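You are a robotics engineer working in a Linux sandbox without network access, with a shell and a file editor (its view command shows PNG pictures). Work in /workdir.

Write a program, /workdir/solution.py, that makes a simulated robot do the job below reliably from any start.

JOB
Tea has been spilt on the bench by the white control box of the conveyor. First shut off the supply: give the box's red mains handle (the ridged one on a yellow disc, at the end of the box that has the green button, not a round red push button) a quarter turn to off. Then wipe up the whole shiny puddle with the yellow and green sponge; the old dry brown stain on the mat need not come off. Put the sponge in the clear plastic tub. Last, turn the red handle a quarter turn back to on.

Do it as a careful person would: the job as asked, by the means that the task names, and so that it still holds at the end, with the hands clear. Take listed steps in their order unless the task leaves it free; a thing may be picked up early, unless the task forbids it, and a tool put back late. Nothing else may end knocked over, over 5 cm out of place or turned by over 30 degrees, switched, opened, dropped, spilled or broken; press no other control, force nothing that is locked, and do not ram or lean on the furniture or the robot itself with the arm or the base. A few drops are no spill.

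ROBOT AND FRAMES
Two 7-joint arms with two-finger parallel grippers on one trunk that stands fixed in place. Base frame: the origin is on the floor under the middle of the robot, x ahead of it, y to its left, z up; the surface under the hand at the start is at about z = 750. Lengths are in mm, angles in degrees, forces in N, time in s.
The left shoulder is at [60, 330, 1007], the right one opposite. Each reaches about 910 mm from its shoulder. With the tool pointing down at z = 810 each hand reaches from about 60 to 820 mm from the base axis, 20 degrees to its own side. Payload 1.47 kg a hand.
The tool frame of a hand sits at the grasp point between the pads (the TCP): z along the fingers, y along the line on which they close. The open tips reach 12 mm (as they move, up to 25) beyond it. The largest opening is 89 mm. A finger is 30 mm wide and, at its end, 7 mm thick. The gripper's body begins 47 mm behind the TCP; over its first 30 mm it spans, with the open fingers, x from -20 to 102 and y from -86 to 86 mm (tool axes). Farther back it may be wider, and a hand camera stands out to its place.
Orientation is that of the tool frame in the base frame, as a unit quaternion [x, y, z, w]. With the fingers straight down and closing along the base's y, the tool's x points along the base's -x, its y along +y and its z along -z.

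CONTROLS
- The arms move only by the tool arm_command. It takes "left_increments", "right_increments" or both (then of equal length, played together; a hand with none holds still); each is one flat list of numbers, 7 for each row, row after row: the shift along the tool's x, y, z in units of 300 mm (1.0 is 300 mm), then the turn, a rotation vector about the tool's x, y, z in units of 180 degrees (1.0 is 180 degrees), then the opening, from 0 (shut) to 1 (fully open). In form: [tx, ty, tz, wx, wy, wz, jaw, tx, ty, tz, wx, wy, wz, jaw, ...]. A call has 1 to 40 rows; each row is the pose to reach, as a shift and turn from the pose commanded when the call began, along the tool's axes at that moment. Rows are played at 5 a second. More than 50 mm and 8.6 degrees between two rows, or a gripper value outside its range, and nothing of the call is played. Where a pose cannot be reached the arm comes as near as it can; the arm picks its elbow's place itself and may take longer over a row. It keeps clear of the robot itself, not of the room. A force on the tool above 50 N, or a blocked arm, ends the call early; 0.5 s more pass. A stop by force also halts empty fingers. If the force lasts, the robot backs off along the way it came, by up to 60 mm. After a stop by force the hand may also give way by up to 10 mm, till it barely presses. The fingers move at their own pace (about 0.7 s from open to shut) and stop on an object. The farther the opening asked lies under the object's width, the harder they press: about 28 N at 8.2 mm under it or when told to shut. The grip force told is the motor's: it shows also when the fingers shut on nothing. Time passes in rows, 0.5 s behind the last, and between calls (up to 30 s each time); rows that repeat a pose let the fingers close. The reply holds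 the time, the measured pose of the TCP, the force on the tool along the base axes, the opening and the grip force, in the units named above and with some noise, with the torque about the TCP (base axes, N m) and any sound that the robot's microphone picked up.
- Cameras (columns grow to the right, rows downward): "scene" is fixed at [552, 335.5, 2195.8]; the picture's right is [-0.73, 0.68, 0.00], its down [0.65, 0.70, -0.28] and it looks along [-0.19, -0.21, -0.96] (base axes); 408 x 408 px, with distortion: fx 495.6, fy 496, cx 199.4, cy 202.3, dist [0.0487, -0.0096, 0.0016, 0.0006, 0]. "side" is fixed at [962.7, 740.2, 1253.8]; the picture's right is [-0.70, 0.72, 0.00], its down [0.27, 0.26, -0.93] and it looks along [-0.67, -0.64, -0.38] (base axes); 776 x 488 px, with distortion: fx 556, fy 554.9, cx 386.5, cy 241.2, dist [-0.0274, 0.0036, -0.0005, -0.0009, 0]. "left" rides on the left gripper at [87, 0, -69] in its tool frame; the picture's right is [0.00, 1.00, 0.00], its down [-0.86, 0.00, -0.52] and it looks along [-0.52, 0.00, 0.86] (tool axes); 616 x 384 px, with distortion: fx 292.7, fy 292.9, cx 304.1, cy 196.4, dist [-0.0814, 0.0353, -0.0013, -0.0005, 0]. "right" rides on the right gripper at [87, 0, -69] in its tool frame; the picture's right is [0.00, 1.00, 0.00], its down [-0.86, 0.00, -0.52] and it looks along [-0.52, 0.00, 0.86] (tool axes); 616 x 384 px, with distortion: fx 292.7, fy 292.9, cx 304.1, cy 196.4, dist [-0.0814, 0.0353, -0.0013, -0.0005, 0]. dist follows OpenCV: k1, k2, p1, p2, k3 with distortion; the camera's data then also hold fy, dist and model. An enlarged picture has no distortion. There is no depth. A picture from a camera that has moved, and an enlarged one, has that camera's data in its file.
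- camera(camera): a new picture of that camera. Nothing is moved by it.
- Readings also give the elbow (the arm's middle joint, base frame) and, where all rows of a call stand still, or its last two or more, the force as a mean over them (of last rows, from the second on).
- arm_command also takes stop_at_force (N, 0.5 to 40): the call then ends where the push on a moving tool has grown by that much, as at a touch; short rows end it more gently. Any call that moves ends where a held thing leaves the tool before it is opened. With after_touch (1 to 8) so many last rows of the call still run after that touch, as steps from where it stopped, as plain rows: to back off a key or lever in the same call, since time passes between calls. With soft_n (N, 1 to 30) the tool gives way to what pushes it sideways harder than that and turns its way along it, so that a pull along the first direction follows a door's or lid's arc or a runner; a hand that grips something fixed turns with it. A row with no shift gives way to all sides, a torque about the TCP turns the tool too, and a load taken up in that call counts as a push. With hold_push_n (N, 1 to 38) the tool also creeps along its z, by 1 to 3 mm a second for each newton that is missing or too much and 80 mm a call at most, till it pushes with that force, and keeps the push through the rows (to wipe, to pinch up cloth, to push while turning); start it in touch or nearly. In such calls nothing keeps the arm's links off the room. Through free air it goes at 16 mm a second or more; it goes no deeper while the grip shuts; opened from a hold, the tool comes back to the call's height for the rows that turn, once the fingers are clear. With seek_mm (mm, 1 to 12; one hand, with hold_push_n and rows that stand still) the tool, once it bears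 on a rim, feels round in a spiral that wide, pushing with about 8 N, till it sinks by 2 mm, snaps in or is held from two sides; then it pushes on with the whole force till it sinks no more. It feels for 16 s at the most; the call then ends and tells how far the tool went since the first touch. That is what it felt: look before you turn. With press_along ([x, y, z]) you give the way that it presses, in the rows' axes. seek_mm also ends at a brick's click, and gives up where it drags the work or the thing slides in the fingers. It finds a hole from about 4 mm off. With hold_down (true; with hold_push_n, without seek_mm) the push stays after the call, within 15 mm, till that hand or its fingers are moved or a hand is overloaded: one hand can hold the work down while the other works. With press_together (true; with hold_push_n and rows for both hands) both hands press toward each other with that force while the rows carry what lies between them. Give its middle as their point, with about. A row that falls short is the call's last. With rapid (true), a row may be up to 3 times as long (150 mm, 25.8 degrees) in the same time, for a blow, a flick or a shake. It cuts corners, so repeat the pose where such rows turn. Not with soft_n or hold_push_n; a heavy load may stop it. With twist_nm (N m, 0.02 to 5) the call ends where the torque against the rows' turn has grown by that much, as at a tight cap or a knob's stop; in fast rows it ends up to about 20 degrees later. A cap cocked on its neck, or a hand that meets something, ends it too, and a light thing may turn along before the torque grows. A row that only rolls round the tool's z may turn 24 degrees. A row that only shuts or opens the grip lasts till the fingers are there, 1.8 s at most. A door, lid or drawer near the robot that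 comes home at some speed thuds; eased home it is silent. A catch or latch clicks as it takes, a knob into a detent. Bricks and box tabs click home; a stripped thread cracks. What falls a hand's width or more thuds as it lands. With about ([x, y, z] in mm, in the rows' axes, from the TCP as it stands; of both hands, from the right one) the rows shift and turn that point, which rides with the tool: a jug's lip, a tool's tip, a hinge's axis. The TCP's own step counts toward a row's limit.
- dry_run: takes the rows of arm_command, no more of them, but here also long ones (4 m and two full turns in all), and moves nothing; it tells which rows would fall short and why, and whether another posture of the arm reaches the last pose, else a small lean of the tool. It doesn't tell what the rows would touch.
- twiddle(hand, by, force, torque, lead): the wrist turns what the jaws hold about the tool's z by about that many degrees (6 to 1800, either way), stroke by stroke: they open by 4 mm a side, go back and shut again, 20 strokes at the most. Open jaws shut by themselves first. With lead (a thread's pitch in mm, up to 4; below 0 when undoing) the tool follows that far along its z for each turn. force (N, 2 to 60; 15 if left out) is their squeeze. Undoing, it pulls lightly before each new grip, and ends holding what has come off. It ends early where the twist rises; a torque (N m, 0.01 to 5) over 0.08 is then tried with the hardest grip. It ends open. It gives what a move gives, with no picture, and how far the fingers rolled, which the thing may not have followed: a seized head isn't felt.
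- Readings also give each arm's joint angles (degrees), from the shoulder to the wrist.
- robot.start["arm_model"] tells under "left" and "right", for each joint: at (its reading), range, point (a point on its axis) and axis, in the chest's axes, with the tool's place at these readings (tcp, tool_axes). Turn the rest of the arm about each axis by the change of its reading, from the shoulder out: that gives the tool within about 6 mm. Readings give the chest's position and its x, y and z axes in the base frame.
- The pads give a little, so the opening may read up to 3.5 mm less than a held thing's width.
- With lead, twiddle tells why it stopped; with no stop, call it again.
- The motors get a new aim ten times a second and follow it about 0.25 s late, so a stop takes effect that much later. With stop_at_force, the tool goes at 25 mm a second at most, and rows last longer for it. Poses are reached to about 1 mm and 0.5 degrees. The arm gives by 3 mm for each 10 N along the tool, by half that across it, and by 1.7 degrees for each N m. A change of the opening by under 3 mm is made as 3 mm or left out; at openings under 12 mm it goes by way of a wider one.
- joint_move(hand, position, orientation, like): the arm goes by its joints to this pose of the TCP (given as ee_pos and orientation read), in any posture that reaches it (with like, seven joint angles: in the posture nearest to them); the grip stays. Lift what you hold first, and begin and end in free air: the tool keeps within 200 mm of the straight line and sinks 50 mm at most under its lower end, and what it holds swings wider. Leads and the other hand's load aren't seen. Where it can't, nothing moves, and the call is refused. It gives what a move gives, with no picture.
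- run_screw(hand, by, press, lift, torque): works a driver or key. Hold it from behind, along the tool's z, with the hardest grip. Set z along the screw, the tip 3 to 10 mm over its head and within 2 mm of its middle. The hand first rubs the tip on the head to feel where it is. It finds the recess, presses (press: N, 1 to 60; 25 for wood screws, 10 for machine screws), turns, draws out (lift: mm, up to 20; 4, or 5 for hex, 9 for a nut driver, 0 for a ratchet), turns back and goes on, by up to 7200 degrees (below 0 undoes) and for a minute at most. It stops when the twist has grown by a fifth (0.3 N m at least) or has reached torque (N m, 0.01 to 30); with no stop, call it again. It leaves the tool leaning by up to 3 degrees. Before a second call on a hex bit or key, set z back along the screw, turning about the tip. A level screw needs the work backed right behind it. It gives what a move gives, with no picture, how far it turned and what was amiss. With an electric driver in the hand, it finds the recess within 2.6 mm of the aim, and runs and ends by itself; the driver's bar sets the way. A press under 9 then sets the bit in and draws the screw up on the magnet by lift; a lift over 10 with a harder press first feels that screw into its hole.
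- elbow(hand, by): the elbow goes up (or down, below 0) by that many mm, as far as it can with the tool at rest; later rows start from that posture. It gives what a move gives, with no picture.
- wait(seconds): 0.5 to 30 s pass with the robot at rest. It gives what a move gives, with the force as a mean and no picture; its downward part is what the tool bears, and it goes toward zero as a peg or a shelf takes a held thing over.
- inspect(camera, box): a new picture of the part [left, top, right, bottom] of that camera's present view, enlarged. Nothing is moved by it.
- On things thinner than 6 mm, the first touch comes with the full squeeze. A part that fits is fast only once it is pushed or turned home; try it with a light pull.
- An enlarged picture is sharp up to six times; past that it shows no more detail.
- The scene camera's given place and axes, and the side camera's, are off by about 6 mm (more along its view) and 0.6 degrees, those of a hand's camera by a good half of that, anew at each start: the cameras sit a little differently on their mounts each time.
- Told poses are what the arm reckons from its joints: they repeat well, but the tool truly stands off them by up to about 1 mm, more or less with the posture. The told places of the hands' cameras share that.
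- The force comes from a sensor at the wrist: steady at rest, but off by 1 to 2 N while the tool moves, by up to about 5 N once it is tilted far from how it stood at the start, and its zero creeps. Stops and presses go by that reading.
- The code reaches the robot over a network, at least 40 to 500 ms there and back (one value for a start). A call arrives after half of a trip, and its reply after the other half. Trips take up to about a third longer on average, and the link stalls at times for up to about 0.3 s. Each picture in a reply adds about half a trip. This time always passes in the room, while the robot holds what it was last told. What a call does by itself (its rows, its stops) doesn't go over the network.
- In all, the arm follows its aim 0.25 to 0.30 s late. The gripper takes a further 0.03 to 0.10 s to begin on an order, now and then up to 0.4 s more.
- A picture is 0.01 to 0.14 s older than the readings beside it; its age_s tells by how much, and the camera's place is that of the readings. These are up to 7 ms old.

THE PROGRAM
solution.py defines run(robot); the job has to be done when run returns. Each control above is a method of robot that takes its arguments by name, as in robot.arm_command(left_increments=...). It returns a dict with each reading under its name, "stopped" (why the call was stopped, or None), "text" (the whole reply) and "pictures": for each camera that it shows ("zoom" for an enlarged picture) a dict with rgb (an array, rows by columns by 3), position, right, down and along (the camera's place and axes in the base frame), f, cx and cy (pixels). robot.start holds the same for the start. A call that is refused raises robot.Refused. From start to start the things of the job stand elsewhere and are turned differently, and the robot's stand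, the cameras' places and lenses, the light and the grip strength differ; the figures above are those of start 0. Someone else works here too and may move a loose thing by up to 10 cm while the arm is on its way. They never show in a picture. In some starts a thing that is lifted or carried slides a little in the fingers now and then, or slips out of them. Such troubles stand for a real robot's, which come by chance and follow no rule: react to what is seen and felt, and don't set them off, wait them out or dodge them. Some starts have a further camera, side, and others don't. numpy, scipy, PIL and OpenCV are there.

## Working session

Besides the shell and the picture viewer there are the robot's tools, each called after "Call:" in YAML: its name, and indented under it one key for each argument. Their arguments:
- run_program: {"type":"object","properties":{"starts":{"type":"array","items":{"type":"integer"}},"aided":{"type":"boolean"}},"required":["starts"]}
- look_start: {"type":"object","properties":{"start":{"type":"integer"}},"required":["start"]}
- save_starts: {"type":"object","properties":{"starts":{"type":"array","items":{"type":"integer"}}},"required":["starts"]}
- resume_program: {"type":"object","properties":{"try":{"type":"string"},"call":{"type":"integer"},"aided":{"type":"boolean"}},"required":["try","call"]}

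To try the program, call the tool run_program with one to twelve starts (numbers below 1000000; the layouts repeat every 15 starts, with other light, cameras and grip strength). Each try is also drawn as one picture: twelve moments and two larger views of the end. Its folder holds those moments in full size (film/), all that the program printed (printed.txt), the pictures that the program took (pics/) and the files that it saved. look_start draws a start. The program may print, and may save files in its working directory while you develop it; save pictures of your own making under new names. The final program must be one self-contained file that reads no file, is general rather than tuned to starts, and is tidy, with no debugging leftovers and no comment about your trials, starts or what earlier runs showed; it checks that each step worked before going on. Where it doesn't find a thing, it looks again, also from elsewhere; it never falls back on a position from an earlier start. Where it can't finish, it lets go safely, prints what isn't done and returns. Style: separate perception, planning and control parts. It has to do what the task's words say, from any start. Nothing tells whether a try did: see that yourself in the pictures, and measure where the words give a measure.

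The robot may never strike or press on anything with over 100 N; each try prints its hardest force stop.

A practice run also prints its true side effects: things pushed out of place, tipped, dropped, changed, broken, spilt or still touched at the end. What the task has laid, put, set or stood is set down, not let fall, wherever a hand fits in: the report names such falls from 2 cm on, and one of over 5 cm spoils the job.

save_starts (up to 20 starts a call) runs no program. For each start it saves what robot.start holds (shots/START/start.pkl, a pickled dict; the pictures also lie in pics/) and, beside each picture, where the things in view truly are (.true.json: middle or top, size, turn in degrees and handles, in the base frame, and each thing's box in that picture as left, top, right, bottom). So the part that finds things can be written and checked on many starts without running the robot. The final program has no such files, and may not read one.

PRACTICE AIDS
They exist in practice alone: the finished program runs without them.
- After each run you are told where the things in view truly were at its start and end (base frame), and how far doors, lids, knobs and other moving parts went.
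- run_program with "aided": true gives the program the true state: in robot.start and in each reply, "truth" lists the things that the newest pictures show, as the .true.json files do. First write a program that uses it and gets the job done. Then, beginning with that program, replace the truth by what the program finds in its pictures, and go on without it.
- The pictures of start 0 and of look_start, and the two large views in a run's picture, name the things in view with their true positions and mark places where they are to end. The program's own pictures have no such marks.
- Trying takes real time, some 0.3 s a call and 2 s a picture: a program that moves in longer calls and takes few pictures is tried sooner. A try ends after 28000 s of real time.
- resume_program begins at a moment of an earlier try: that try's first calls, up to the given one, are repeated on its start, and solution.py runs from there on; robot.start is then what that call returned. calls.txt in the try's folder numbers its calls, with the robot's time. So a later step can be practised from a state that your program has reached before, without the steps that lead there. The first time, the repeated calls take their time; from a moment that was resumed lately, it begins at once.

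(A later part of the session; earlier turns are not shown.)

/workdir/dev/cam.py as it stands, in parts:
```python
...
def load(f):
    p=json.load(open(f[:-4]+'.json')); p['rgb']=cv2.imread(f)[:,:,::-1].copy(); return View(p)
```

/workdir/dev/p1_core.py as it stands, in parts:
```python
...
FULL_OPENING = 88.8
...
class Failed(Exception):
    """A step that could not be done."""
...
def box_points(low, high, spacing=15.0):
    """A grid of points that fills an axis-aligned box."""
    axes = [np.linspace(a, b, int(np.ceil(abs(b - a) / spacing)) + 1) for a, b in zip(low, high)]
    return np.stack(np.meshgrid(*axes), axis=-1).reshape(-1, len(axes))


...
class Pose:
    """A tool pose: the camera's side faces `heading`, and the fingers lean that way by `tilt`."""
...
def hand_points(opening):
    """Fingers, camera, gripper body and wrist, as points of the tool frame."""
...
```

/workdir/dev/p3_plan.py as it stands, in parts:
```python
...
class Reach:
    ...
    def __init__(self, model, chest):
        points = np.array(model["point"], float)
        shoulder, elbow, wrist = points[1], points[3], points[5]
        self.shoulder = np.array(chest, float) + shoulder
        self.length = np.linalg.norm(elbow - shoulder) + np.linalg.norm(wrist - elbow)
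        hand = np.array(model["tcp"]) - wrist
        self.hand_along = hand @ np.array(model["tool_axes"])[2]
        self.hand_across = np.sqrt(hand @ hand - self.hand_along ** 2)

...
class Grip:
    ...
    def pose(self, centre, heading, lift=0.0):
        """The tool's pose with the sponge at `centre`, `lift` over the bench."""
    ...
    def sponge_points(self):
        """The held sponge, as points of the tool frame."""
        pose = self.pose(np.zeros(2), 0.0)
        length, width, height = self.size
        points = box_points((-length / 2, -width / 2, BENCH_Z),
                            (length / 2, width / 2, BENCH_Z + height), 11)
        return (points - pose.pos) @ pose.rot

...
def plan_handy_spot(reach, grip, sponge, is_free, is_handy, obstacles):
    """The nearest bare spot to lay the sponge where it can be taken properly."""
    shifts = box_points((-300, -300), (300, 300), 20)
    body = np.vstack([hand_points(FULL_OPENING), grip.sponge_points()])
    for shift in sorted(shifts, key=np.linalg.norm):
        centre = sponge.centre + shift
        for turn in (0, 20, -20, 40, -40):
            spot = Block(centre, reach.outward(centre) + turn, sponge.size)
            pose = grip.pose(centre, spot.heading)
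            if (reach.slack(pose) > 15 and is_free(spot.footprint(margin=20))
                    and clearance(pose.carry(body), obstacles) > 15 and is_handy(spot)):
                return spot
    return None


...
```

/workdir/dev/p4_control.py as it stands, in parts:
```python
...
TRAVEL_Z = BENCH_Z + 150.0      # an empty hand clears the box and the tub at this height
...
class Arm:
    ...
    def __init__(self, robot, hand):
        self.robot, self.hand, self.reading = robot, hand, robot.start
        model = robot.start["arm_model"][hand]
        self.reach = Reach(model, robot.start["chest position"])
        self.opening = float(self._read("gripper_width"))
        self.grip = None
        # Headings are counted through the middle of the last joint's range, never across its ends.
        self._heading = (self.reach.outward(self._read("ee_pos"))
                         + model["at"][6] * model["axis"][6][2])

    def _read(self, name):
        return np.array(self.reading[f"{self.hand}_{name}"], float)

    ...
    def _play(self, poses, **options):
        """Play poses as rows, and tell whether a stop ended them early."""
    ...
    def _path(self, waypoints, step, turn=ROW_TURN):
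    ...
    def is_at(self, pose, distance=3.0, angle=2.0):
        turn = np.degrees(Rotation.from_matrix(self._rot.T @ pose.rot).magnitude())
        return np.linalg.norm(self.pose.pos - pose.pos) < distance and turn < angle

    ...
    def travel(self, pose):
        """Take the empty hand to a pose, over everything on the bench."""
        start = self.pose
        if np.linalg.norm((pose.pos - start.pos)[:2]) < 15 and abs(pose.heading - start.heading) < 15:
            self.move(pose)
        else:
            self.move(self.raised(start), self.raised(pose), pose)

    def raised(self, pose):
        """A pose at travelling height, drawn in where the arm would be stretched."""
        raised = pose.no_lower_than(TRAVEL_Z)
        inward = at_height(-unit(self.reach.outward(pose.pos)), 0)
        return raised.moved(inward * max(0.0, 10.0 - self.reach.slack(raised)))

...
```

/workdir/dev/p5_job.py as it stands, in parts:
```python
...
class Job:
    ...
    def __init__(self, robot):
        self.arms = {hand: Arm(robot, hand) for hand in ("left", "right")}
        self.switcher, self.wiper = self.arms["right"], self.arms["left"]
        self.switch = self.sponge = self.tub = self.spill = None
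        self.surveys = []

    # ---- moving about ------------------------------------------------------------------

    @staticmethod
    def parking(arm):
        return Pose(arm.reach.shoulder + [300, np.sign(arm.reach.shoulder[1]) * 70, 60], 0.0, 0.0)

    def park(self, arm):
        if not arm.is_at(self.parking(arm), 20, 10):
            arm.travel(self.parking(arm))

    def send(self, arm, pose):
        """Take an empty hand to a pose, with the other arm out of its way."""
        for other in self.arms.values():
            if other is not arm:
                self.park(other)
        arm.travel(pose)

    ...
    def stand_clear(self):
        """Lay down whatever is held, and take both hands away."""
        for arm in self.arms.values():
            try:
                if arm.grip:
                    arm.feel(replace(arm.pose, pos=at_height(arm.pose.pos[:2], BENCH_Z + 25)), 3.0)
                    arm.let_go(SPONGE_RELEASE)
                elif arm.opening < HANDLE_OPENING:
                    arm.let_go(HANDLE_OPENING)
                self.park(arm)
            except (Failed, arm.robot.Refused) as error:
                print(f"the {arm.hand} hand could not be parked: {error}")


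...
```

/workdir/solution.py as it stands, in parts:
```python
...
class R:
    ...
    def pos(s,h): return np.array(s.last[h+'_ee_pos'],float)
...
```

```bash
cd /workdir && cat dev/shots.py dev/shim_log.py dev/shim_oracle.py dev/lg.sh; ls runs runs/008_start0 shots shots/0 shots/0/pics; python -c "
import json;print(json.dumps(json.load(open('shots/0/pics/000_left.true.json')))[:3000])"
```

```text
import pickle,glob,cv2,numpy as np,sys,types
def lib():
    src=''.join(open(f'/workdir/dev/{n}.py').read() for n in ('p1_core','p2a_view','p2b_find','p3_plan') if glob.glob(f'/workdir/dev/{n}.py'))
    m=types.ModuleType('L'); sys.modules['L']=m; exec(compile(src,'lib','exec'),m.__dict__); return m
L=lib()
def shots(pat='*',tag=None):
    for f in sorted(glob.glob(f'/workdir/runs/{pat}/shots.pkl')):
        for s in pickle.load(open(f,'rb')):
            if tag and not any(t in s['tag'] for t in ([tag] if isinstance(tag,str) else tag)): continue
            d=s['view']; v=L.View(dict(rgb=cv2.imdecode(d['rgb'],-1),position=d['origin'],right=d['axes'][0],down=d['axes'][1],along=d['axes'][2],f=d['focal'][0],fy=d['focal'][1],cx=d['middle'][0],cy=d['middle'][1],dist=d['distortion']))
            s['P']=L.Pose(*s['pose']); v.hide(s['P'],s['width'],L.Grip(*s['grip']) if s['grip'] else None)
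            s['v']=v; s['run']=f.split('/')[-2]; s['id']=f"{s['run'][:3]}.{s['run'].split('start')[1]}#{s['n']}"; yield s
def sheet(ims,cols,W,name='/workdir/view/g.png'):
    out=[]
    for im,t in ims:
        if im.ndim==2: im=np.dstack([im]*3)
        im=np.ascontiguousarray(cv2.resize(im.astype(np.uint8),(W,int(im.shape[0]*W/im.shape[1])),interpolation=cv2.INTER_AREA)[:,:,::-1])
        cv2.putText(im,t,(3,12),0,0.4,(0,0,0),3);cv2.putText(im,t,(3,12),0,0.4,(0,255,255),1); out.append(im)
    rows=[]
    for i in range(0,len(out),cols):
        g=out[i:i+cols]; R=np.zeros((max(a.shape[0] for a in g),W*cols,3),np.uint8)
        for j,a in enumerate(g): R[:a.shape[0],j*W:(j+1)*W]=a
        rows.append(R)
    cv2.imwrite(name,np.vstack(rows))
def outlined(v):
    im=v.rgb.copy(); cs,_=cv2.findContours(1-v.free,cv2.RETR_LIST,cv2.CHAIN_APPROX_NONE); cv2.drawContours(im,cs,-1,(255,0,255),1); return im
def truth_block(s,name):
    t=s['truth'].get(name)
    if not t: return None
    if name=='sponge':
        C=np.array(t['corners'])[:,:2]; return L.Block(np.array(t['centre'][:2]),L.bearing(max([C[1]-C[0],C[2]-C[1]],key=np.linalg.norm)),L.SPONGE_SIZE)
    return L.Block(np.array(t['centre'][:2]),t['yaw'],L.TUB_SIZE)

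# ---------------- practice logging ----------------
import pickle, sys, inspect as _insp
TRUTH={}; LOG=[]; SHOTS=[]
def _log(*a): LOG.append(' '.join(str(x) for x in a))
def _stack(): return '>'.join(f.function for f in _insp.stack(0)[2:9][::-1] if f.function not in ('run','<lambda>','_run','<module>','_play'))
class Spy:
    def __init__(s,r): s.r=r; s.start=r.start; s.Refused=r.Refused; s.n=0; s.note(r.start); s.t=0
    def note(s,rep):
        for t in rep.get('truth',[]):
            if 'centre' in t:
                o=TRUTH.get(t['name'])
                if o and t['name'] in('sponge','clear plastic tub') and np.linalg.norm(np.subtract(o['centre'],t['centre']))>4: _log('      truth',t['name'],t['centre'],t.get('yaw',''))
                TRUTH[t['name']]=t
    def __getattr__(s,name):
        f=getattr(s.r,name)
        def g(**kw):
            rep=f(**kw); s.n+=1
            if name=='arm_command':
                h='left' if 'left_increments' in kw else 'right'; q=Rotation.from_quat(rep[h+'_orientation']).as_matrix(); s.t=rep['time']
                _log(s.n,'t%.0f'%rep['time'],h[0],rep[h+'_ee_pos'],'h%.0f t%.0f'%(wrap(bearing(q[:,1])+90),np.degrees(np.arccos(min(1,-q[2,2])))),'F',rep[h+'_contact_force'],'Mz',rep[h+'_moment'][2],'w',rep[h+'_gripper_width'],rep[h+'_gripper_force'],'el',int(rep[h+'_elbow'][2]),_stack(),(rep['stopped'] or '')[:60],rep.get('heard',''))
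            else: _log(s.n,name,_stack())
            s.note(rep); s.lastrep=rep
            return rep
        return g
_look=Arm.look
def look(self,*a,**k):
    v=_look(self,*a,**k)
    d={k:v_ for k,v_ in v.__dict__.items() if not k.startswith('_') and k in ('rgb','origin','axes','focal','middle','distortion','free')}
    d['rgb']=cv2.imencode('.png',d['rgb'])[1]; d['free']=cv2.imencode('.png',d['free'])[1]
    SHOTS.append(dict(n=self.robot.n,tag=_stack(),hand=self.hand,view=d,truth=dict(TRUTH),pose=(self.pose.pos,self.pose.heading,self.pose.tilt),width=self.width,grip=self.grip and (self.grip.tilt,self.grip.setback,self.grip.size)))
    return v
Arm.look=look
def _wrapf(name):
    f=globals()[name]
    def g(*a,**k):
        r=f(*a,**k)
        _log('      ',name,'->',(np.round(r.centre,1),round(getattr(r,'heading',getattr(r,'upright',0)),1),getattr(r,'size','')) if hasattr(r,'centre') else (np.round(r,1) if r is not None and not isinstance(r,(bool,np.bool_)) else r))
        return r
    globals()[name]=g
for _n in ('find_switch','disc_centre','read_pointer','find_sponge','find_tub','find_spill','is_wet'): _wrapf(_n)
_run=run
def run(robot):
    try: _run(Spy(robot))
    finally:
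        open('log.txt','w').write('\n'.join(LOG)); pickle.dump(SHOTS,open('shots.pkl','wb'))

# ---------------- stand-in perception from the practice truth ----------------
@dataclass(frozen=True)
class Spill:
    points: np.ndarray
    @property
    def centre(self): return self.points.mean(axis=0)
def find_switch(view):
    t=TRUTH.get('belt mains switch'); return t and Switch(np.array(t['centre'][:2]),0.0)
def disc_centre(view,switch): return np.array(TRUTH['belt mains switch']['centre'][:2])
def read_pointer(view,switch): return 45-TRUTH['belt mains switch']['now']
def find_sponge(view):
    t=TRUTH.get('sponge')
    if not t: return None
    C=np.array(t['corners'])[:,:2]; e=[C[1]-C[0],C[2]-C[1]]
    return Block(np.array(t['centre'][:2]),bearing(max(e,key=np.linalg.norm)),SPONGE_SIZE)
def find_tub(view):
    t=TRUTH.get('clear plastic tub'); return t and Block(np.array(t['centre'][:2]),t['yaw'],TUB_SIZE)
def find_spill(view,switch,others):
    P=box_points((-50,-42),(50,42),4); P=P[((P/[52,44])**2).sum(1)<1]
    return Spill(switch.centre+[-52,178]+P)
def is_wet(view,spill): return False
class BareBench:
    def __init__(s,views,sponge,spill): s.spill=spill; s.sw=np.array(TRUTH['belt mains switch']['centre'][:2])
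    def covers(s,P):
        return bool((P[:,0]<s.sw[0]+210).all() and (P[:,0]>s.sw[0]-140).all() and (s.spill is None or np.linalg.norm(P-s.spill.mean(0),axis=1).min()>55))
#!/bin/bash
# lg.sh run from to
grep -v ' camera \| inspect ' runs/$1/log.txt | sed 's/>move//; s/set_mains>//; s/wipe_up>//; s/with_sponge>//; s/>send>travel/>trav/; s/stopped in row.*/STOP/; s/take_sponge>//; s/set_opening>rest/open/; s/ Mz [-0-9.]*//; s/array//; s/(90.0, 60.0, 32.0)//; s/(200.0, 122.0, 56.0)//' | cut -c1-140 | sed -n "${2:-1},${3:-1000}p"
runs:
002_start1
003_start1
004_start1
005_start12
006_start12
006_start3
006_start6
007_start1
008_start0
008_start10
008_start12
008_start13
008_start14
008_start4
008_start6
008_start7
009_start12

runs/008_start0:
calls.txt
film
film.png
log.txt
pics
printed.txt
shots.pkl
solution.py

shots:
0
1
10
11
12
13
14
15
16
17
18
19
2
3
4
5
6
7
8
9

shots/0:
pics
start.pkl

shots/0/pics:
000_left.json
000_left.png
000_left.true.json
000_right.json
000_right.png
000_right.true.json
000_scene.json
000_scene.png
000_scene.true.json
000_side.json
000_side.png
000_side.true.json
{"time_s": 0.0, "things": [{"name": "belt mains switch", "centre": [420.0, -255.0, 815.0], "handles": [[420.0, -255.0, 820.0]], "moves": "turns", "axis": [0.0, 0.0, -1.0], "pivot": [420.0, -255.0, 805.0], "now": 90.0, "shut_open": [0.0, 90.0]}, {"name": "sponge", "centre": [649.0, 288.0, 766.0], "corners": [[703.0, 293.0, 767.0], [665.0, 339.0, 753.0], [595.0, 282.0, 753.0], [634.0, 236.0, 753.0]], "top_z": 782.0, "box": [314, 212, 373, 270]}, {"name": "clear plastic tub", "top": [357.0, 357.0, 754.0], "size": [170.0, 92.0], "yaw": -93.0}, {"name": "green start button", "centre": [420.0, -320.0, 814.0], "handles": [[420.0, -320.0, 818.0]], "moves": "slides", "axis": [0.0, 0.0, -1.0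], "now": -0.0, "shut_open": [0.0, 4.0]}, {"name": "clear plastic tub", "centre": [357.0, 357.0, 778.0], "size": [200.0, 122.0, 56.0], "yaw": -93.0, "tilt": 0, "foot_top_z": [750.0, 806.0], "box": [333, -4, 527, 121]}, {"name": "red stop button", "centre": [420.0, -375.0, 814.0], "handles": [[420.0, -375.0, 818.0]], "moves": "slides", "axis": [0.0, 0.0, -1.0], "now": -0.0, "shut_open": [0.0, 4.0]}, {"name": "belt speed dial", "centre": [420.0, -435.0, 815.0], "handles": [[420.0, -435.0, 820.0]], "moves": "turns", "axis": [0.0, 0.0, -1.0], "pivot": [420.0, -435.0, 805.0], "now": 60.0, "shut_open": [0.0, 120.0]}, {"name": "counter reset button", "centre": [492.0, -442.0, 814.0], "handles": [[492.0, -442.0, 818.0]], "moves": "slides", "axis": [0.0, 0.0, -1.0], "now": -0.0, "shut_open": [0.0, 4.0]}, {"name": "black watch shell", "centre": [633.0, -238.0, 759.0], "size": [39.0, 33.0, 9.0], "yaw": -88.0, "tilt": 0, "foot_top_z": [754.0, 763.0], "box": [37, 229, 51, 238]}, {"name": "emergency stop", "centre": [422.0, -505.0, 830.0], "handles": [[422.0, -505.0, 831.0]], "moves": "slides", "axis": [0.0, 0.0, -1.0], "now": 0.0, "shut_open": [0.0, 8.0]}]}
```

```bash
cd /workdir && python - <<'E'
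import pickle,numpy as np
for s in (0,3,12):
    d=pickle.load(open(f'shots/{s}/start.pkl','rb'))
    print({k:d[k] for k in d if 'joint' in k or 'ee_pos' in k})
print(d['arm_model']['left']['range'],d['arm_model']['right']['range'])
E
tail -25 runs/008_start12/log.txt | cut -c1-200; cat runs/009_start12/printed.txt | cut -c1-300 | head -30
```

```text
{'left_ee_pos': [407.4, 220.0, 1090.1], 'left_joint angles': [84.8, -38.2, -46.7, 116.8, -26.8, 91.4, -135.8], 'right_ee_pos': [362.2, -149.8, 1099.1], 'right_joint angles': [58.0, -26.2, -20.6, 118.5, -9.0, 86.3, -140.0]}
{'left_ee_pos': [360.5, 152.9, 1088.2], 'left_joint angles': [70.6, -30.0, -29.8, 120.6, -14.4, 86.2, -134.7], 'right_ee_pos': [354.3, -601.4, 1113.6], 'right_joint angles': [-38.0, -14.5, -3.9, 108.0, -0.9, 86.5, 138.2]}
{'left_ee_pos': [356.3, 164.1, 1090.5], 'left_joint angles': [64.5, -30.8, -25.9, 121.8, -13.0, 86.4, -137.3], 'right_ee_pos': [453.9, -228.1, 1090.9], 'right_joint angles': [99.4, -40.6, -58.6, 108.8, -34.0, 94.4, -134.7]}
[[-175.0, 175.0], [-116.0, 118.0], [-175.0, 175.0], [-3.0, 181.0], [-175.0, 175.0], [-95.0, 178.0], [-175.0, 175.0]] [[-175.0, 175.0], [-116.0, 118.0], [-175.0, 175.0], [-3.0, 181.0], [-175.0, 175.0], [-95.0, 178.0], [-175.0, 175.0]]
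38 camera wipe_up>locate_spill>locate>view_of>look>look
       find_spill -> (array([618., -27.]), 0, '')
39 t60 l [856.9, 264.1, 955.1] h-5 t29 F [-0.2, 0.1, 0.6] Mz -0.01 w 89.0 0.0 el 1146 locate_sponge>locate>view_of>send>travel>move  
40 camera with_sponge>take_sponge>locate_sponge>locate>view_of>look>look
       find_sponge -> (array([927., 257.]), -131.4, (90.0, 60.0, 32.0))
41 t64 l [874.7, 218.1, 861.0] h29 t60 F [0.1, 0.2, -0.6] Mz -0.01 w 89.0 0.0 el 1056 take_sponge>fetch>grasp>send>travel>move  
42 camera wipe_up>with_sponge>take_sponge>fetch>grasp>look>look
       find_sponge -> (array([927., 257.]), -131.4, (90.0, 60.0, 32.0))
43 t65 l [900.3, 234.2, 818.7] h28 t60 F [0.3, -0.3, 0.5] Mz 0.04 w 89.0 0.0 el 1011 wipe_up>with_sponge>take_sponge>fetch>grasp>move  
44 t66 l [900.3, 234.2, 819.0] h28 t60 F [0.1, -0.4, 0.6] Mz 0.03 w 89.0 0.0 el 1011 with_sponge>take_sponge>fetch>grasp>feel>rest  
45 t68 l [900.9, 232.8, 782.5] h28 t60 F [0.0, -0.2, 0.5] Mz 0.0 w 89.0 0.0 el 984 wipe_up>with_sponge>take_sponge>fetch>grasp>feel  
46 camera wipe_up>with_sponge>take_sponge>fetch>grasp>look>look
47 t71 l [901.1, 232.2, 783.5] h29 t60 F [-1.9, -0.9, 2.7] Mz 0.02 w 45.4 5.2 el 984 with_sponge>take_sponge>fetch>grasp>set_opening>rest  
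48 t74 l [758.7, 380.0, 802.0] h-38 t60 F [0.3, 0.1, 0.3] Mz -0.04 w 45.1 4.6 el 1043 wipe_up>with_sponge>take_sponge>fetch>carry>move  
      truth sponge [795.0, 362.0, 781.0] 
49 t75 l [758.9, 380.2, 802.6] h-38 t60 F [0.2, -0.3, 0.0] Mz 0.01 w 45.1 3.7 el 1044 with_sponge>take_sponge>fetch>set_down>feel>rest  
50 t77 l [759.1, 379.3, 785.6] h-38 t60 F [-0.2, 0.2, 1.8] Mz -0.01 w 45.1 4.7 el 1031 wipe_up>with_sponge>take_sponge>fetch>set_down>feel stopped in row 6 (left hand): the force on the tool changed  
      truth sponge [796.0, 361.0, 767.0] 
51 t78 l [759.1, 379.3, 785.8] h-38 t60 F [0.1, 0.3, 1.9] Mz -0.03 w 45.1 4.5 el 1031 with_sponge>take_sponge>fetch>set_down>feel>rest  
52 t79 l [759.0, 379.3, 785.0] h-38 t60 F [0.0, -0.1, 0.3] Mz 0.0 w 88.3 0.0 el 1031 take_sponge>fetch>set_down>let_go>set_opening>rest  
53 t81 l [759.2, 379.0, 863.3] h-38 t60 F [0.0, 0.2, 0.3] Mz -0.04 w 88.3 0.0 el 1081 wipe_up>with_sponge>take_sponge>fetch>set_down>move  
54 t83 l [740.1, 360.1, 950.1] h-5 t31 F [0.2, 0.1, 0.7] Mz -0.02 w 88.3 0.1 el 1096 locate_sponge>locate>view_of>send>travel>move  
55 t84 l [739.7, 359.4, 949.6] h-4 t31 F [0.0, -0.1, 0.5] Mz -0.01 w 88.3 0.1 el 1099 locate_sponge>locate>view_of>send>travel>move  
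56 t85 l [737.8, 359.2, 949.5] h-4 t30 F [0.3, -0.4, 0.4] Mz 0.01 w 88.3 0.1 el 1101 locate_sponge>locate>view_of>send>travel>move  
57 t88 l [359.8, 400.1, 1067.7] h-0 t0 F [0.0, 0.0, 0.6] Mz 0.0 w 88.3 0.0 el 1284 stand_clear>park>travel>move  
 t 80.6 [759.1, 378.8, 863.3] head -38.1 tilt 60.0 F [0.0, 0.2, 0.3] M [0.0, 0.05, -0.04] w 88.3 0.1 q [-11, 66, -25, 60, -83, -63, 68] 
 t 82.6 [748.5, 365.1, 939.5] head -4.4 tilt 32.5 F [0.2, 0.0, 0.5] M [0.0, 0.07, -0.02] w 88.3 0.1 q [3, 67, -56, 28, -113, -68, 153] 
['left hand out of reach, approached as far as the arm can: row 6 (row 6: the arm is stretched; short by 7.0 mm and 4.0 degrees)', "left joints allow a turn about the tool's z of: [330.0, -20.0]"]
 t 86.7 [746.4, 360.0, 959.9] head 3.0 tilt 24.9 F [-0.3, -0.4, 0.5] M [0.06, -0.01, 0.01] w 88.3 0.1 q [26, 31, -35, 91, 26, 40, -15] 
[]
```

```bash
cd /workdir && python - <<'E'
p='dev/p4_control.py'; s=open(p).read()
s=s.replace('''        self.grip = None
        # Headings''','''        self.grip = None
        self.parking = Pose(self.reach.shoulder + [300, 70 * self.reach.side, 60], 0.0, 0.0)
        self._usual_posture = [*model["at"][:4], 0.0, 90.0, 0.0]
        # Headings''')
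s=s.replace('''        """Take the empty hand to a pose, over everything on the bench."""
        start = self.pose
''','''        """Take the empty hand to a pose, over everything on the bench."""
        if self._read("joint angles")[5] < -10:
            self._unflip()
        start = self.pose
''')
s=s.replace('''    def raised(self, pose):''','''    def _unflip(self):
        """Bring a wrist that has bent over backwards to its usual posture, high over the bench."""
        raised = self.raised(self.pose)
        self._play(self._path([raised, replace(raised, pos=self.parking.pos)], step=40.0))
        if self.pose.pos[2] < TRAVEL_Z + 60:
            raise Failed(f"the {self.hand} hand cannot be lifted")
        self.reading = self.robot.joint_move(
            hand=self.hand, position=self.parking.pos.tolist(), like=self._usual_posture,
            orientation=Rotation.from_matrix(self.parking.rot).as_quat().tolist())
        self._heading = self.parking.heading

    def park(self):
        if not self.is_at(self.parking, 20, 10):
            self.travel(self.parking)

    def raised(self, pose):''')
open(p,'w').write(s)
p='dev/p3_plan.py'; s=open(p).read()
s=s.replace('''        self.length = np''','''        self.side = np.sign(self.shoulder[1])
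        self.length = np''')
s=s.replace('''    shifts = box_points((-300, -300), (300, 300), 20)
    body = np.vstack([hand_points(FULL_OPENING), grip.sponge_points()])
    for shift in sorted(shifts, key=np.linalg.norm):
        centre = sponge.centre + shift
        for turn in (0, 20, -20, 40, -40):
''','''    shifts = sorted(box_points((-300, -300), (300, 300), 20), key=np.linalg.norm)
    body = np.vstack([hand_points(FULL_OPENING), grip.sponge_points()])
    for turns, shift in product(((0,), (20, -20), (40, -40)), shifts):
        centre = sponge.centre + shift
        for turn in turns:
''')
open(p,'w').write(s)
p='dev/p5_job.py'; s=open(p).read()
a=s.index('    @staticmethod\n    def parking'); b=s.index('    def send(')
s=s[:a]+s[b:]
s=s.replace('self.park(other)','other.park()').replace('self.park(arm)','arm.park()').replace('np.sign(arm.reach.shoulder[1])','arm.reach.side')
open(p,'w').write(s)
p='dev/shim_log.py'; s=open(p).read()
s=s.replace("'el',int(rep[h+'_elbow'][2])","'j',[int(a) for a in rep[h+'_joint angles'][4:]]")
open(p,'w').write(s)
E
cat dev/p1_core.py dev/p2a_view.py dev/p3_plan.py dev/p4_control.py dev/p5_job.py dev/shim_oracle.py dev/shim_log.py > solution.py; python -c "import solution"
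```

```text
(no output)
```

Call:
run_program:
  starts: [2,3,5,8,9,11,12,16]
  aided: true

```text
start 2: the program ran to its end; ended at 162 s after 101 calls; force stops 0; side effects: none; picture: runs/010_start2/film.png
truly, at the start (base frame, mm): belt mains switch middle [620.0, -155.0, 815.0], turned to 90.0 degrees (shut 0.0, open 90.0); sponge middle [674.0, 129.0, 766.0]; clear plastic tub top [623.0, 403.0, 754.0], turned -9.0 degrees; emergency stop middle [622.0, -405.0, 830.0], slid to 0.0 (shut 0.0, open 8.0); line lamp switch middle [688.0, -405.0, 815.0], turned to 90.0 degrees (shut 0.0, open 90.0)
truly, at the end (base frame, mm): belt mains switch middle [620.0, -155.0, 815.0], turned to 90.0 degrees (shut 0.0, open 90.0); sponge middle [623.0, 402.0, 770.0]; clear plastic tub top [623.0, 403.0, 754.0], turned -9.0 degrees; emergency stop middle [622.0, -405.0, 830.0], slid to 0.0 (shut 0.0, open 8.0); belt speed dial middle [620.0, -335.0, 815.0], turned to 60.0 degrees (shut 0.0, open 120.0); red stop button middle [620.0, -275.0, 814.0], slid to -0.0 (shut 0.0, open 4.0); clear plastic tub middle [623.0, 403.0, 778.0], turned -9.0 degrees; green start button middle [620.0, -220.0, 814.0], slid to -0.0 (shut 0.0, open 4.0); line lamp switch middle [688.0, -405.0, 815.0], turned to 90.0 degrees (shut 0.0, open 90.0); counter reset button middle [692.0, -342.0, 814.0], slid to -0.0 (shut 0.0, open 4.0)
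truly, parts that move: belt mains switch turns from 0 (shut) to 90 (open) degrees: 90 at the start, -0 to 90 on the way, 90 at the end; emergency stop slides from 0 (shut) to 8 (open) mm: 0 at the start, 0 to 0 on the way, 0 at the end; line lamp switch turns from 0 (shut) to 90 (open) degrees: 90 at the start, 90 to 90 on the way, 90 at the end; belt speed dial turns from 0 (shut) to 120 (open) degrees: 60 at the start, 60 to 60 on the way, 60 at the end; red stop button slides from 0 (shut) to 4 (open) mm: -0 at the start, -0 to -0 on the way, -0 at the end; green start button slides from 0 (shut) to 4 (open) mm: -0 at the start, -0 to -0 on the way, -0 at the end; counter reset button slides from 0 (shut) to 4 (open) mm: -0 at the start, -0 to -0 on the way, -0 at the end; digital scale tare button slides from 0 (shut) to 2 (open) mm: -0 at the start, -0 to -0 on the way, -0 at the end
done: turn the mains off
done: wipe up the puddle
done: put the sponge in the tub
done: turn the mains back on

start 3: the program ran to its end; ended at 158 s after 100 calls; force stops 0; side effects: none; picture: runs/010_start3/film.png
truly, at the start (base frame, mm): belt mains switch middle [720.0, -205.0, 815.0], turned to 90.0 degrees (shut 0.0, open 90.0); sponge middle [803.0, 88.0, 766.0]; clear plastic tub top [728.0, 373.0, 754.0], turned 0.0 degrees
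truly, at the end (base frame, mm): belt mains switch middle [720.0, -205.0, 815.0], turned to 90.0 degrees (shut 0.0, open 90.0); sponge middle [727.0, 373.0, 770.0]; clear plastic tub top [728.0, 373.0, 754.0], turned 0.0 degrees; emergency stop middle [722.0, -455.0, 830.0], slid to 0.0 (shut 0.0, open 8.0); belt speed dial middle [720.0, -385.0, 815.0], turned to 60.0 degrees (shut 0.0, open 120.0); red stop button middle [720.0, -325.0, 814.0], slid to -0.0 (shut 0.0, open 4.0)
truly, parts that move: belt mains switch turns from 0 (shut) to 90 (open) degrees: 90 at the start, 0.1 to 90 on the way, 90 at the end; red stop button slides from 0 (shut) to 4 (open) mm: -0 at the start, -0 to -0 on the way, -0 at the end; green start button slides from 0 (shut) to 4 (open) mm: -0 at the start, -0 to -0 on the way, -0 at the end; belt speed dial turns from 0 (shut) to 120 (open) degrees: 60 at the start, 60 to 60 on the way, 60 at the end; emergency stop slides from 0 (shut) to 8 (open) mm: 0 at the start, 0 to 0 on the way, 0 at the end; counter reset button slides from 0 (shut) to 4 (open) mm: -0 at the start, -0 to -0 on the way, -0 at the end; line lamp switch turns from 0 (shut) to 90 (open) degrees: 90 at the start, 90 to 90 on the way, 90 at the end; digital scale tare button slides from 0 (shut) to 2 (open) mm: -0 at the start, -0 to -0 on the way, -0 at the end
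done: turn the mains off
done: wipe up the puddle
done: put the sponge in the tub
done: turn the mains back on

start 5: the program ran to its end; ended at 200 s after 118 calls; force stops 0; side effects: none; picture: runs/010_start5/film.png
truly, at the start (base frame, mm): belt mains switch middle [670.0, -205.0, 815.0], turned to 90.0 degrees (shut 0.0, open 90.0); sponge middle [763.0, -30.0, 766.0]; clear plastic tub top [669.0, 227.0, 754.0], turned 169.0 degrees; green start button middle [670.0, -270.0, 814.0], slid to -0.0 (shut 0.0, open 4.0); red stop button middle [670.0, -325.0, 814.0], slid to -0.0 (shut 0.0, open 4.0); belt speed dial middle [670.0, -385.0, 815.0], turned to 60.0 degrees (shut 0.0, open 120.0); emergency stop middle [672.0, -455.0, 830.0], slid to 0.0 (shut 0.0, open 8.0); counter reset button middle [742.0, -392.0, 814.0], slid to -0.0 (shut 0.0, open 4.0)
truly, at the end (base frame, mm): belt mains switch middle [670.0, -205.0, 815.0], turned to 90.0 degrees (shut 0.0, open 90.0); sponge middle [667.0, 227.0, 770.0]; clear plastic tub top [669.0, 227.0, 754.0], turned 169.0 degrees; emergency stop middle [672.0, -455.0, 830.0], slid to 0.0 (shut 0.0, open 8.0); belt speed dial middle [670.0, -385.0, 815.0], turned to 60.0 degrees (shut 0.0, open 120.0); red stop button middle [670.0, -325.0, 814.0], slid to -0.0 (shut 0.0, open 4.0); green start button middle [670.0, -270.0, 814.0], slid to -0.0 (shut 0.0, open 4.0)
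truly, parts that move: belt mains switch turns from 0 (shut) to 90 (open) degrees: 90 at the start, 0.3 to 90 on the way, 90 at the end; green start button slides from 0 (shut) to 4 (open) mm: -0 at the start, -0 to -0 on the way, -0 at the end; red stop button slides from 0 (shut) to 4 (open) mm: -0 at the start, -0 to -0 on the way, -0 at the end; belt speed dial turns from 0 (shut) to 120 (open) degrees: 60 at the start, 60 to 60 on the way, 60 at the end; emergency stop slides from 0 (shut) to 8 (open) mm: 0 at the start, 0 to 0 on the way, 0 at the end; counter reset button slides from 0 (shut) to 4 (open) mm: -0 at the start, -0 to -0 on the way, -0 at the end; line lamp switch turns from 0 (shut) to 90 (open) degrees: 90 at the start, 90 to 90 on the way, 90 at the end; digital scale tare button slides from 0 (shut) to 2 (open) mm: -0 at the start, -0 to -0 on the way, -0 at the end
done: turn the mains off
done: wipe up the puddle
done: put the sponge in the tub
done: turn the mains back on

start 8: the program ran to its end; ended at 149 s after 102 calls; force stops 0; side effects: none; picture: runs/010_start8/film.png
truly, at the start (base frame, mm): belt mains switch middle [670.0, -205.0, 815.0], turned to 90.0 degrees (shut 0.0, open 90.0); sponge middle [685.0, 98.0, 766.0]; clear plastic tub top [615.0, 329.0, 754.0], turned 17.0 degrees
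truly, at the end (base frame, mm): belt mains switch middle [670.0, -205.0, 815.0], turned to 90.0 degrees (shut 0.0, open 90.0); sponge middle [614.0, 329.0, 770.0]; clear plastic tub top [615.0, 329.0, 754.0], turned 17.0 degrees; emergency stop middle [672.0, -455.0, 830.0], slid to 0.0 (shut 0.0, open 8.0); clear plastic tub middle [615.0, 329.0, 778.0], turned 17.0 degrees; belt speed dial middle [670.0, -385.0, 815.0], turned to 60.0 degrees (shut 0.0, open 120.0); red stop button middle [670.0, -325.0, 814.0], slid to -0.0 (shut 0.0, open 4.0); green start button middle [670.0, -270.0, 814.0], slid to -0.0 (shut 0.0, open 4.0)
truly, parts that move: belt mains switch turns from 0 (shut) to 90 (open) degrees: 90 at the start, 0.1 to 90 on the way, 90 at the end; green start button slides from 0 (shut) to 4 (open) mm: -0 at the start, -0 to -0 on the way, -0 at the end; red stop button slides from 0 (shut) to 4 (open) mm: -0 at the start, -0 to -0 on the way, -0 at the end; belt speed dial turns from 0 (shut) to 120 (open) degrees: 60 at the start, 60 to 60 on the way, 60 at the end; emergency stop slides from 0 (shut) to 8 (open) mm: 0 at the start, 0 to 0 on the way, 0 at the end; counter reset button slides from 0 (shut) to 4 (open) mm: -0 at the start, -0 to -0 on the way, -0 at the end; line lamp switch turns from 0 (shut) to 90 (open) degrees: 90 at the start, 90 to 90 on the way, 90 at the end; digital scale tare button slides from 0 (shut) to 2 (open) mm: -0 at the start, -0 to -0 on the way, -0 at the end
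done: turn the mains off
done: wipe up the puddle
done: put the sponge in the tub
done: turn the mains back on

start 9: the program ran to its end; ended at 210 s after 116 calls; force stops 0; side effects: none; picture: runs/010_start9/film.png
truly, at the start (base frame, mm): belt mains switch middle [670.0, -205.0, 815.0], turned to 90.0 degrees (shut 0.0, open 90.0); sponge middle [632.0, 107.0, 766.0]; clear plastic tub top [672.0, 308.0, 754.0], turned 101.0 degrees; green start button middle [670.0, -270.0, 814.0], slid to -0.0 (shut 0.0, open 4.0); red stop button middle [670.0, -325.0, 814.0], slid to -0.0 (shut 0.0, open 4.0); belt speed dial middle [670.0, -385.0, 815.0], turned to 60.0 degrees (shut 0.0, open 120.0); emergency stop middle [672.0, -455.0, 830.0], slid to 0.0 (shut 0.0, open 8.0)
truly, at the end (base frame, mm): belt mains switch middle [670.0, -205.0, 815.0], turned to 90.0 degrees (shut 0.0, open 90.0); sponge middle [671.0, 307.0, 770.0]; clear plastic tub top [672.0, 308.0, 754.0], turned 101.0 degrees; red stop button middle [670.0, -325.0, 814.0], slid to -0.0 (shut 0.0, open 4.0); green start button middle [670.0, -270.0, 814.0], slid to -0.0 (shut 0.0, open 4.0); clear plastic tub middle [672.0, 308.0, 778.0], turned 101.0 degrees
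truly, parts that move: belt mains switch turns from 0 (shut) to 90 (open) degrees: 90 at the start, -0 to 90 on the way, 90 at the end; green start button slides from 0 (shut) to 4 (open) mm: -0 at the start, -0 to -0 on the way, -0 at the end; red stop button slides from 0 (shut) to 4 (open) mm: -0 at the start, -0 to -0 on the way, -0 at the end; belt speed dial turns from 0 (shut) to 120 (open) degrees: 60 at the start, 60 to 60 on the way, 60 at the end; emergency stop slides from 0 (shut) to 8 (open) mm: 0 at the start, 0 to 0 on the way, 0 at the end; counter reset button slides from 0 (shut) to 4 (open) mm: -0 at the start, -0 to -0 on the way, -0 at the end; line lamp switch turns from 0 (shut) to 90 (open) degrees: 90 at the start, 90 to 90 on the way, 90 at the end; digital scale tare button slides from 0 (shut) to 2 (open) mm: -0 at the start, -0 to -0 on the way, -0 at the end
done: turn the mains off
the sponge slipped out of the fingers; taking it again
done: wipe up the puddle
done: put the sponge in the tub
done: turn the mains back on

start 11: the program ran to its end; ended at 163 s after 100 calls; force stops 0; side effects: none; picture: runs/010_start11/film.png
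truly, at the start (base frame, mm): belt mains switch middle [670.0, -205.0, 815.0], turned to 90.0 degrees (shut 0.0, open 90.0); sponge middle [663.0, 135.0, 766.0]; clear plastic tub top [591.0, 394.0, 754.0], turned 103.0 degrees; emergency stop middle [672.0, -455.0, 830.0], slid to 0.0 (shut 0.0, open 8.0); line lamp switch middle [738.0, -455.0, 815.0], turned to 90.0 degrees (shut 0.0, open 90.0); belt speed dial middle [670.0, -385.0, 815.0], turned to 60.0 degrees (shut 0.0, open 120.0)
truly, at the end (base frame, mm): belt mains switch middle [670.0, -205.0, 815.0], turned to 89.6 degrees (shut 0.0, open 90.0); sponge middle [591.0, 396.0, 770.0]; clear plastic tub top [591.0, 394.0, 754.0], turned 103.0 degrees; clear plastic tub middle [591.0, 394.0, 778.0], turned 103.0 degrees; emergency stop middle [672.0, -455.0, 830.0], slid to 0.0 (shut 0.0, open 8.0); belt speed dial middle [670.0, -385.0, 815.0], turned to 60.0 degrees (shut 0.0, open 120.0); red stop button middle [670.0, -325.0, 814.0], slid to -0.0 (shut 0.0, open 4.0); green start button middle [670.0, -270.0, 814.0], slid to -0.0 (shut 0.0, open 4.0)
truly, parts that move: belt mains switch turns from 0 (shut) to 90 (open) degrees: 90 at the start, -0 to 90 on the way, 89.6 at the end; emergency stop slides from 0 (shut) to 8 (open) mm: 0 at the start, 0 to 0 on the way, 0 at the end; line lamp switch turns from 0 (shut) to 90 (open) degrees: 90 at the start, 90 to 90 on the way, 90 at the end; belt speed dial turns from 0 (shut) to 120 (open) degrees: 60 at the start, 60 to 60 on the way, 60 at the end; red stop button slides from 0 (shut) to 4 (open) mm: -0 at the start, -0 to -0 on the way, -0 at the end; green start button slides from 0 (shut) to 4 (open) mm: -0 at the start, -0 to -0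 on the way, -0 at the end; counter reset button slides from 0 (shut) to 4 (open) mm: -0 at the start, -0 to -0 on the way, -0 at the end; digital scale tare button slides from 0 (shut) to 2 (open) mm: -0 at the start, -0 to -0 on the way, -0 at the end
done: turn the mains off
done: wipe up the puddle
done: put the sponge in the tub
done: turn the mains back on

start 12: the program ran to its end; ended at 102 s after 68 calls; force stops 0; side effects: sponge was laid on the spill, not wiped over it; picture: runs/010_start12/film.png
truly, at the start (base frame, mm): belt mains switch middle [670.0, -205.0, 815.0], turned to 90.0 degrees (shut 0.0, open 90.0); sponge middle [927.0, 257.0, 766.0]; clear plastic tub top [606.0, 219.0, 754.0], turned -96.0 degrees; green start button middle [670.0, -270.0, 814.0], slid to -0.0 (shut 0.0, open 4.0); red stop button middle [670.0, -325.0, 814.0], slid to -0.0 (shut 0.0, open 4.0); belt speed dial middle [670.0, -385.0, 815.0], turned to 60.0 degrees (shut 0.0, open 120.0); emergency stop middle [672.0, -455.0, 830.0], slid to 0.0 (shut 0.0, open 8.0); clear plastic tub middle [606.0, 219.0, 778.0], turned -96.0 degrees; counter reset button middle [742.0, -392.0, 814.0], slid to -0.0 (shut 0.0, open 4.0)
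truly, at the end (base frame, mm): belt mains switch middle [670.0, -205.0, 815.0], turned to 0.1 degrees (shut 0.0, open 90.0); sponge middle [809.0, 425.0, 766.0]; clear plastic tub top [606.0, 219.0, 754.0], turned -96.0 degrees; emergency stop middle [672.0, -455.0, 830.0], slid to 0.0 (shut 0.0, open 8.0); belt speed dial middle [670.0, -385.0, 815.0], turned to 60.0 degrees (shut 0.0, open 120.0); red stop button middle [670.0, -325.0, 814.0], slid to -0.0 (shut 0.0, open 4.0); green start button middle [670.0, -270.0, 814.0], slid to -0.0 (shut 0.0, open 4.0); clear plastic tub middle [606.0, 219.0, 778.0], turned -96.0 degrees
truly, parts that move: belt mains switch turns from 0 (shut) to 90 (open) degrees: 90 at the start, 0.1 to 90 on the way, 0.1 at the end; green start button slides from 0 (shut) to 4 (open) mm: -0 at the start, -0 to -0 on the way, -0 at the end; red stop button slides from 0 (shut) to 4 (open) mm: -0 at the start, -0 to -0 on the way, -0 at the end; belt speed dial turns from 0 (shut) to 120 (open) degrees: 60 at the start, 60 to 60 on the way, 60 at the end; emergency stop slides from 0 (shut) to 8 (open) mm: 0 at the start, 0 to 0 on the way, 0 at the end; counter reset button slides from 0 (shut) to 4 (open) mm: -0 at the start, -0 to -0 on the way, -0 at the end; line lamp switch turns from 0 (shut) to 90 (open) degrees: 90 at the start, 90 to 90 on the way, 90 at the end; digital scale tare button slides from 0 (shut) to 2 (open) mm: -0 at the start, -0 to -0 on the way, -0 at the end
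done: turn the mains off
it found no way there; nothing moved; not done: wipe up the puddle, put the sponge in the tub, turn the mains back on

start 16: the program ran to its end; ended at 171 s after 103 calls; force stops 0; side effects: none; picture: runs/010_start16/film.png
truly, at the start (base frame, mm): belt mains switch middle [720.0, -205.0, 815.0], turned to 90.0 degrees (shut 0.0, open 90.0); sponge middle [640.0, 107.0, 766.0]; clear plastic tub top [719.0, 351.0, 754.0], turned 8.0 degrees
truly, at the end (base frame, mm): belt mains switch middle [720.0, -205.0, 815.0], turned to 90.0 degrees (shut 0.0, open 90.0); sponge middle [718.0, 349.0, 770.0]; clear plastic tub top [719.0, 351.0, 754.0], turned 8.0 degrees; emergency stop middle [722.0, -455.0, 830.0], slid to 0.0 (shut 0.0, open 8.0); belt speed dial middle [720.0, -385.0, 815.0], turned to 60.0 degrees (shut 0.0, open 120.0); red stop button middle [720.0, -325.0, 814.0], slid to -0.0 (shut 0.0, open 4.0)
truly, parts that move: belt mains switch turns from 0 (shut) to 90 (open) degrees: 90 at the start, -0 to 90 on the way, 90 at the end; green start button slides from 0 (shut) to 4 (open) mm: -0 at the start, -0 to -0 on the way, -0 at the end; red stop button slides from 0 (shut) to 4 (open) mm: -0 at the start, -0 to -0 on the way, -0 at the end; belt speed dial turns from 0 (shut) to 120 (open) degrees: 60 at the start, 60 to 60 on the way, 60 at the end; emergency stop slides from 0 (shut) to 8 (open) mm: 0 at the start, 0 to 0 on the way, 0 at the end; counter reset button slides from 0 (shut) to 4 (open) mm: -0 at the start, -0 to -0 on the way, -0 at the end; line lamp switch turns from 0 (shut) to 90 (open) degrees: 90 at the start, 90 to 90 on the way, 90 at the end; digital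 scale tare button slides from 0 (shut) to 2 (open) mm: -0 at the start, -0 to -0 on the way, -0 at the end
done: turn the mains off
done: wipe up the puddle
done: put the sponge in the tub
done: turn the mains back on
```

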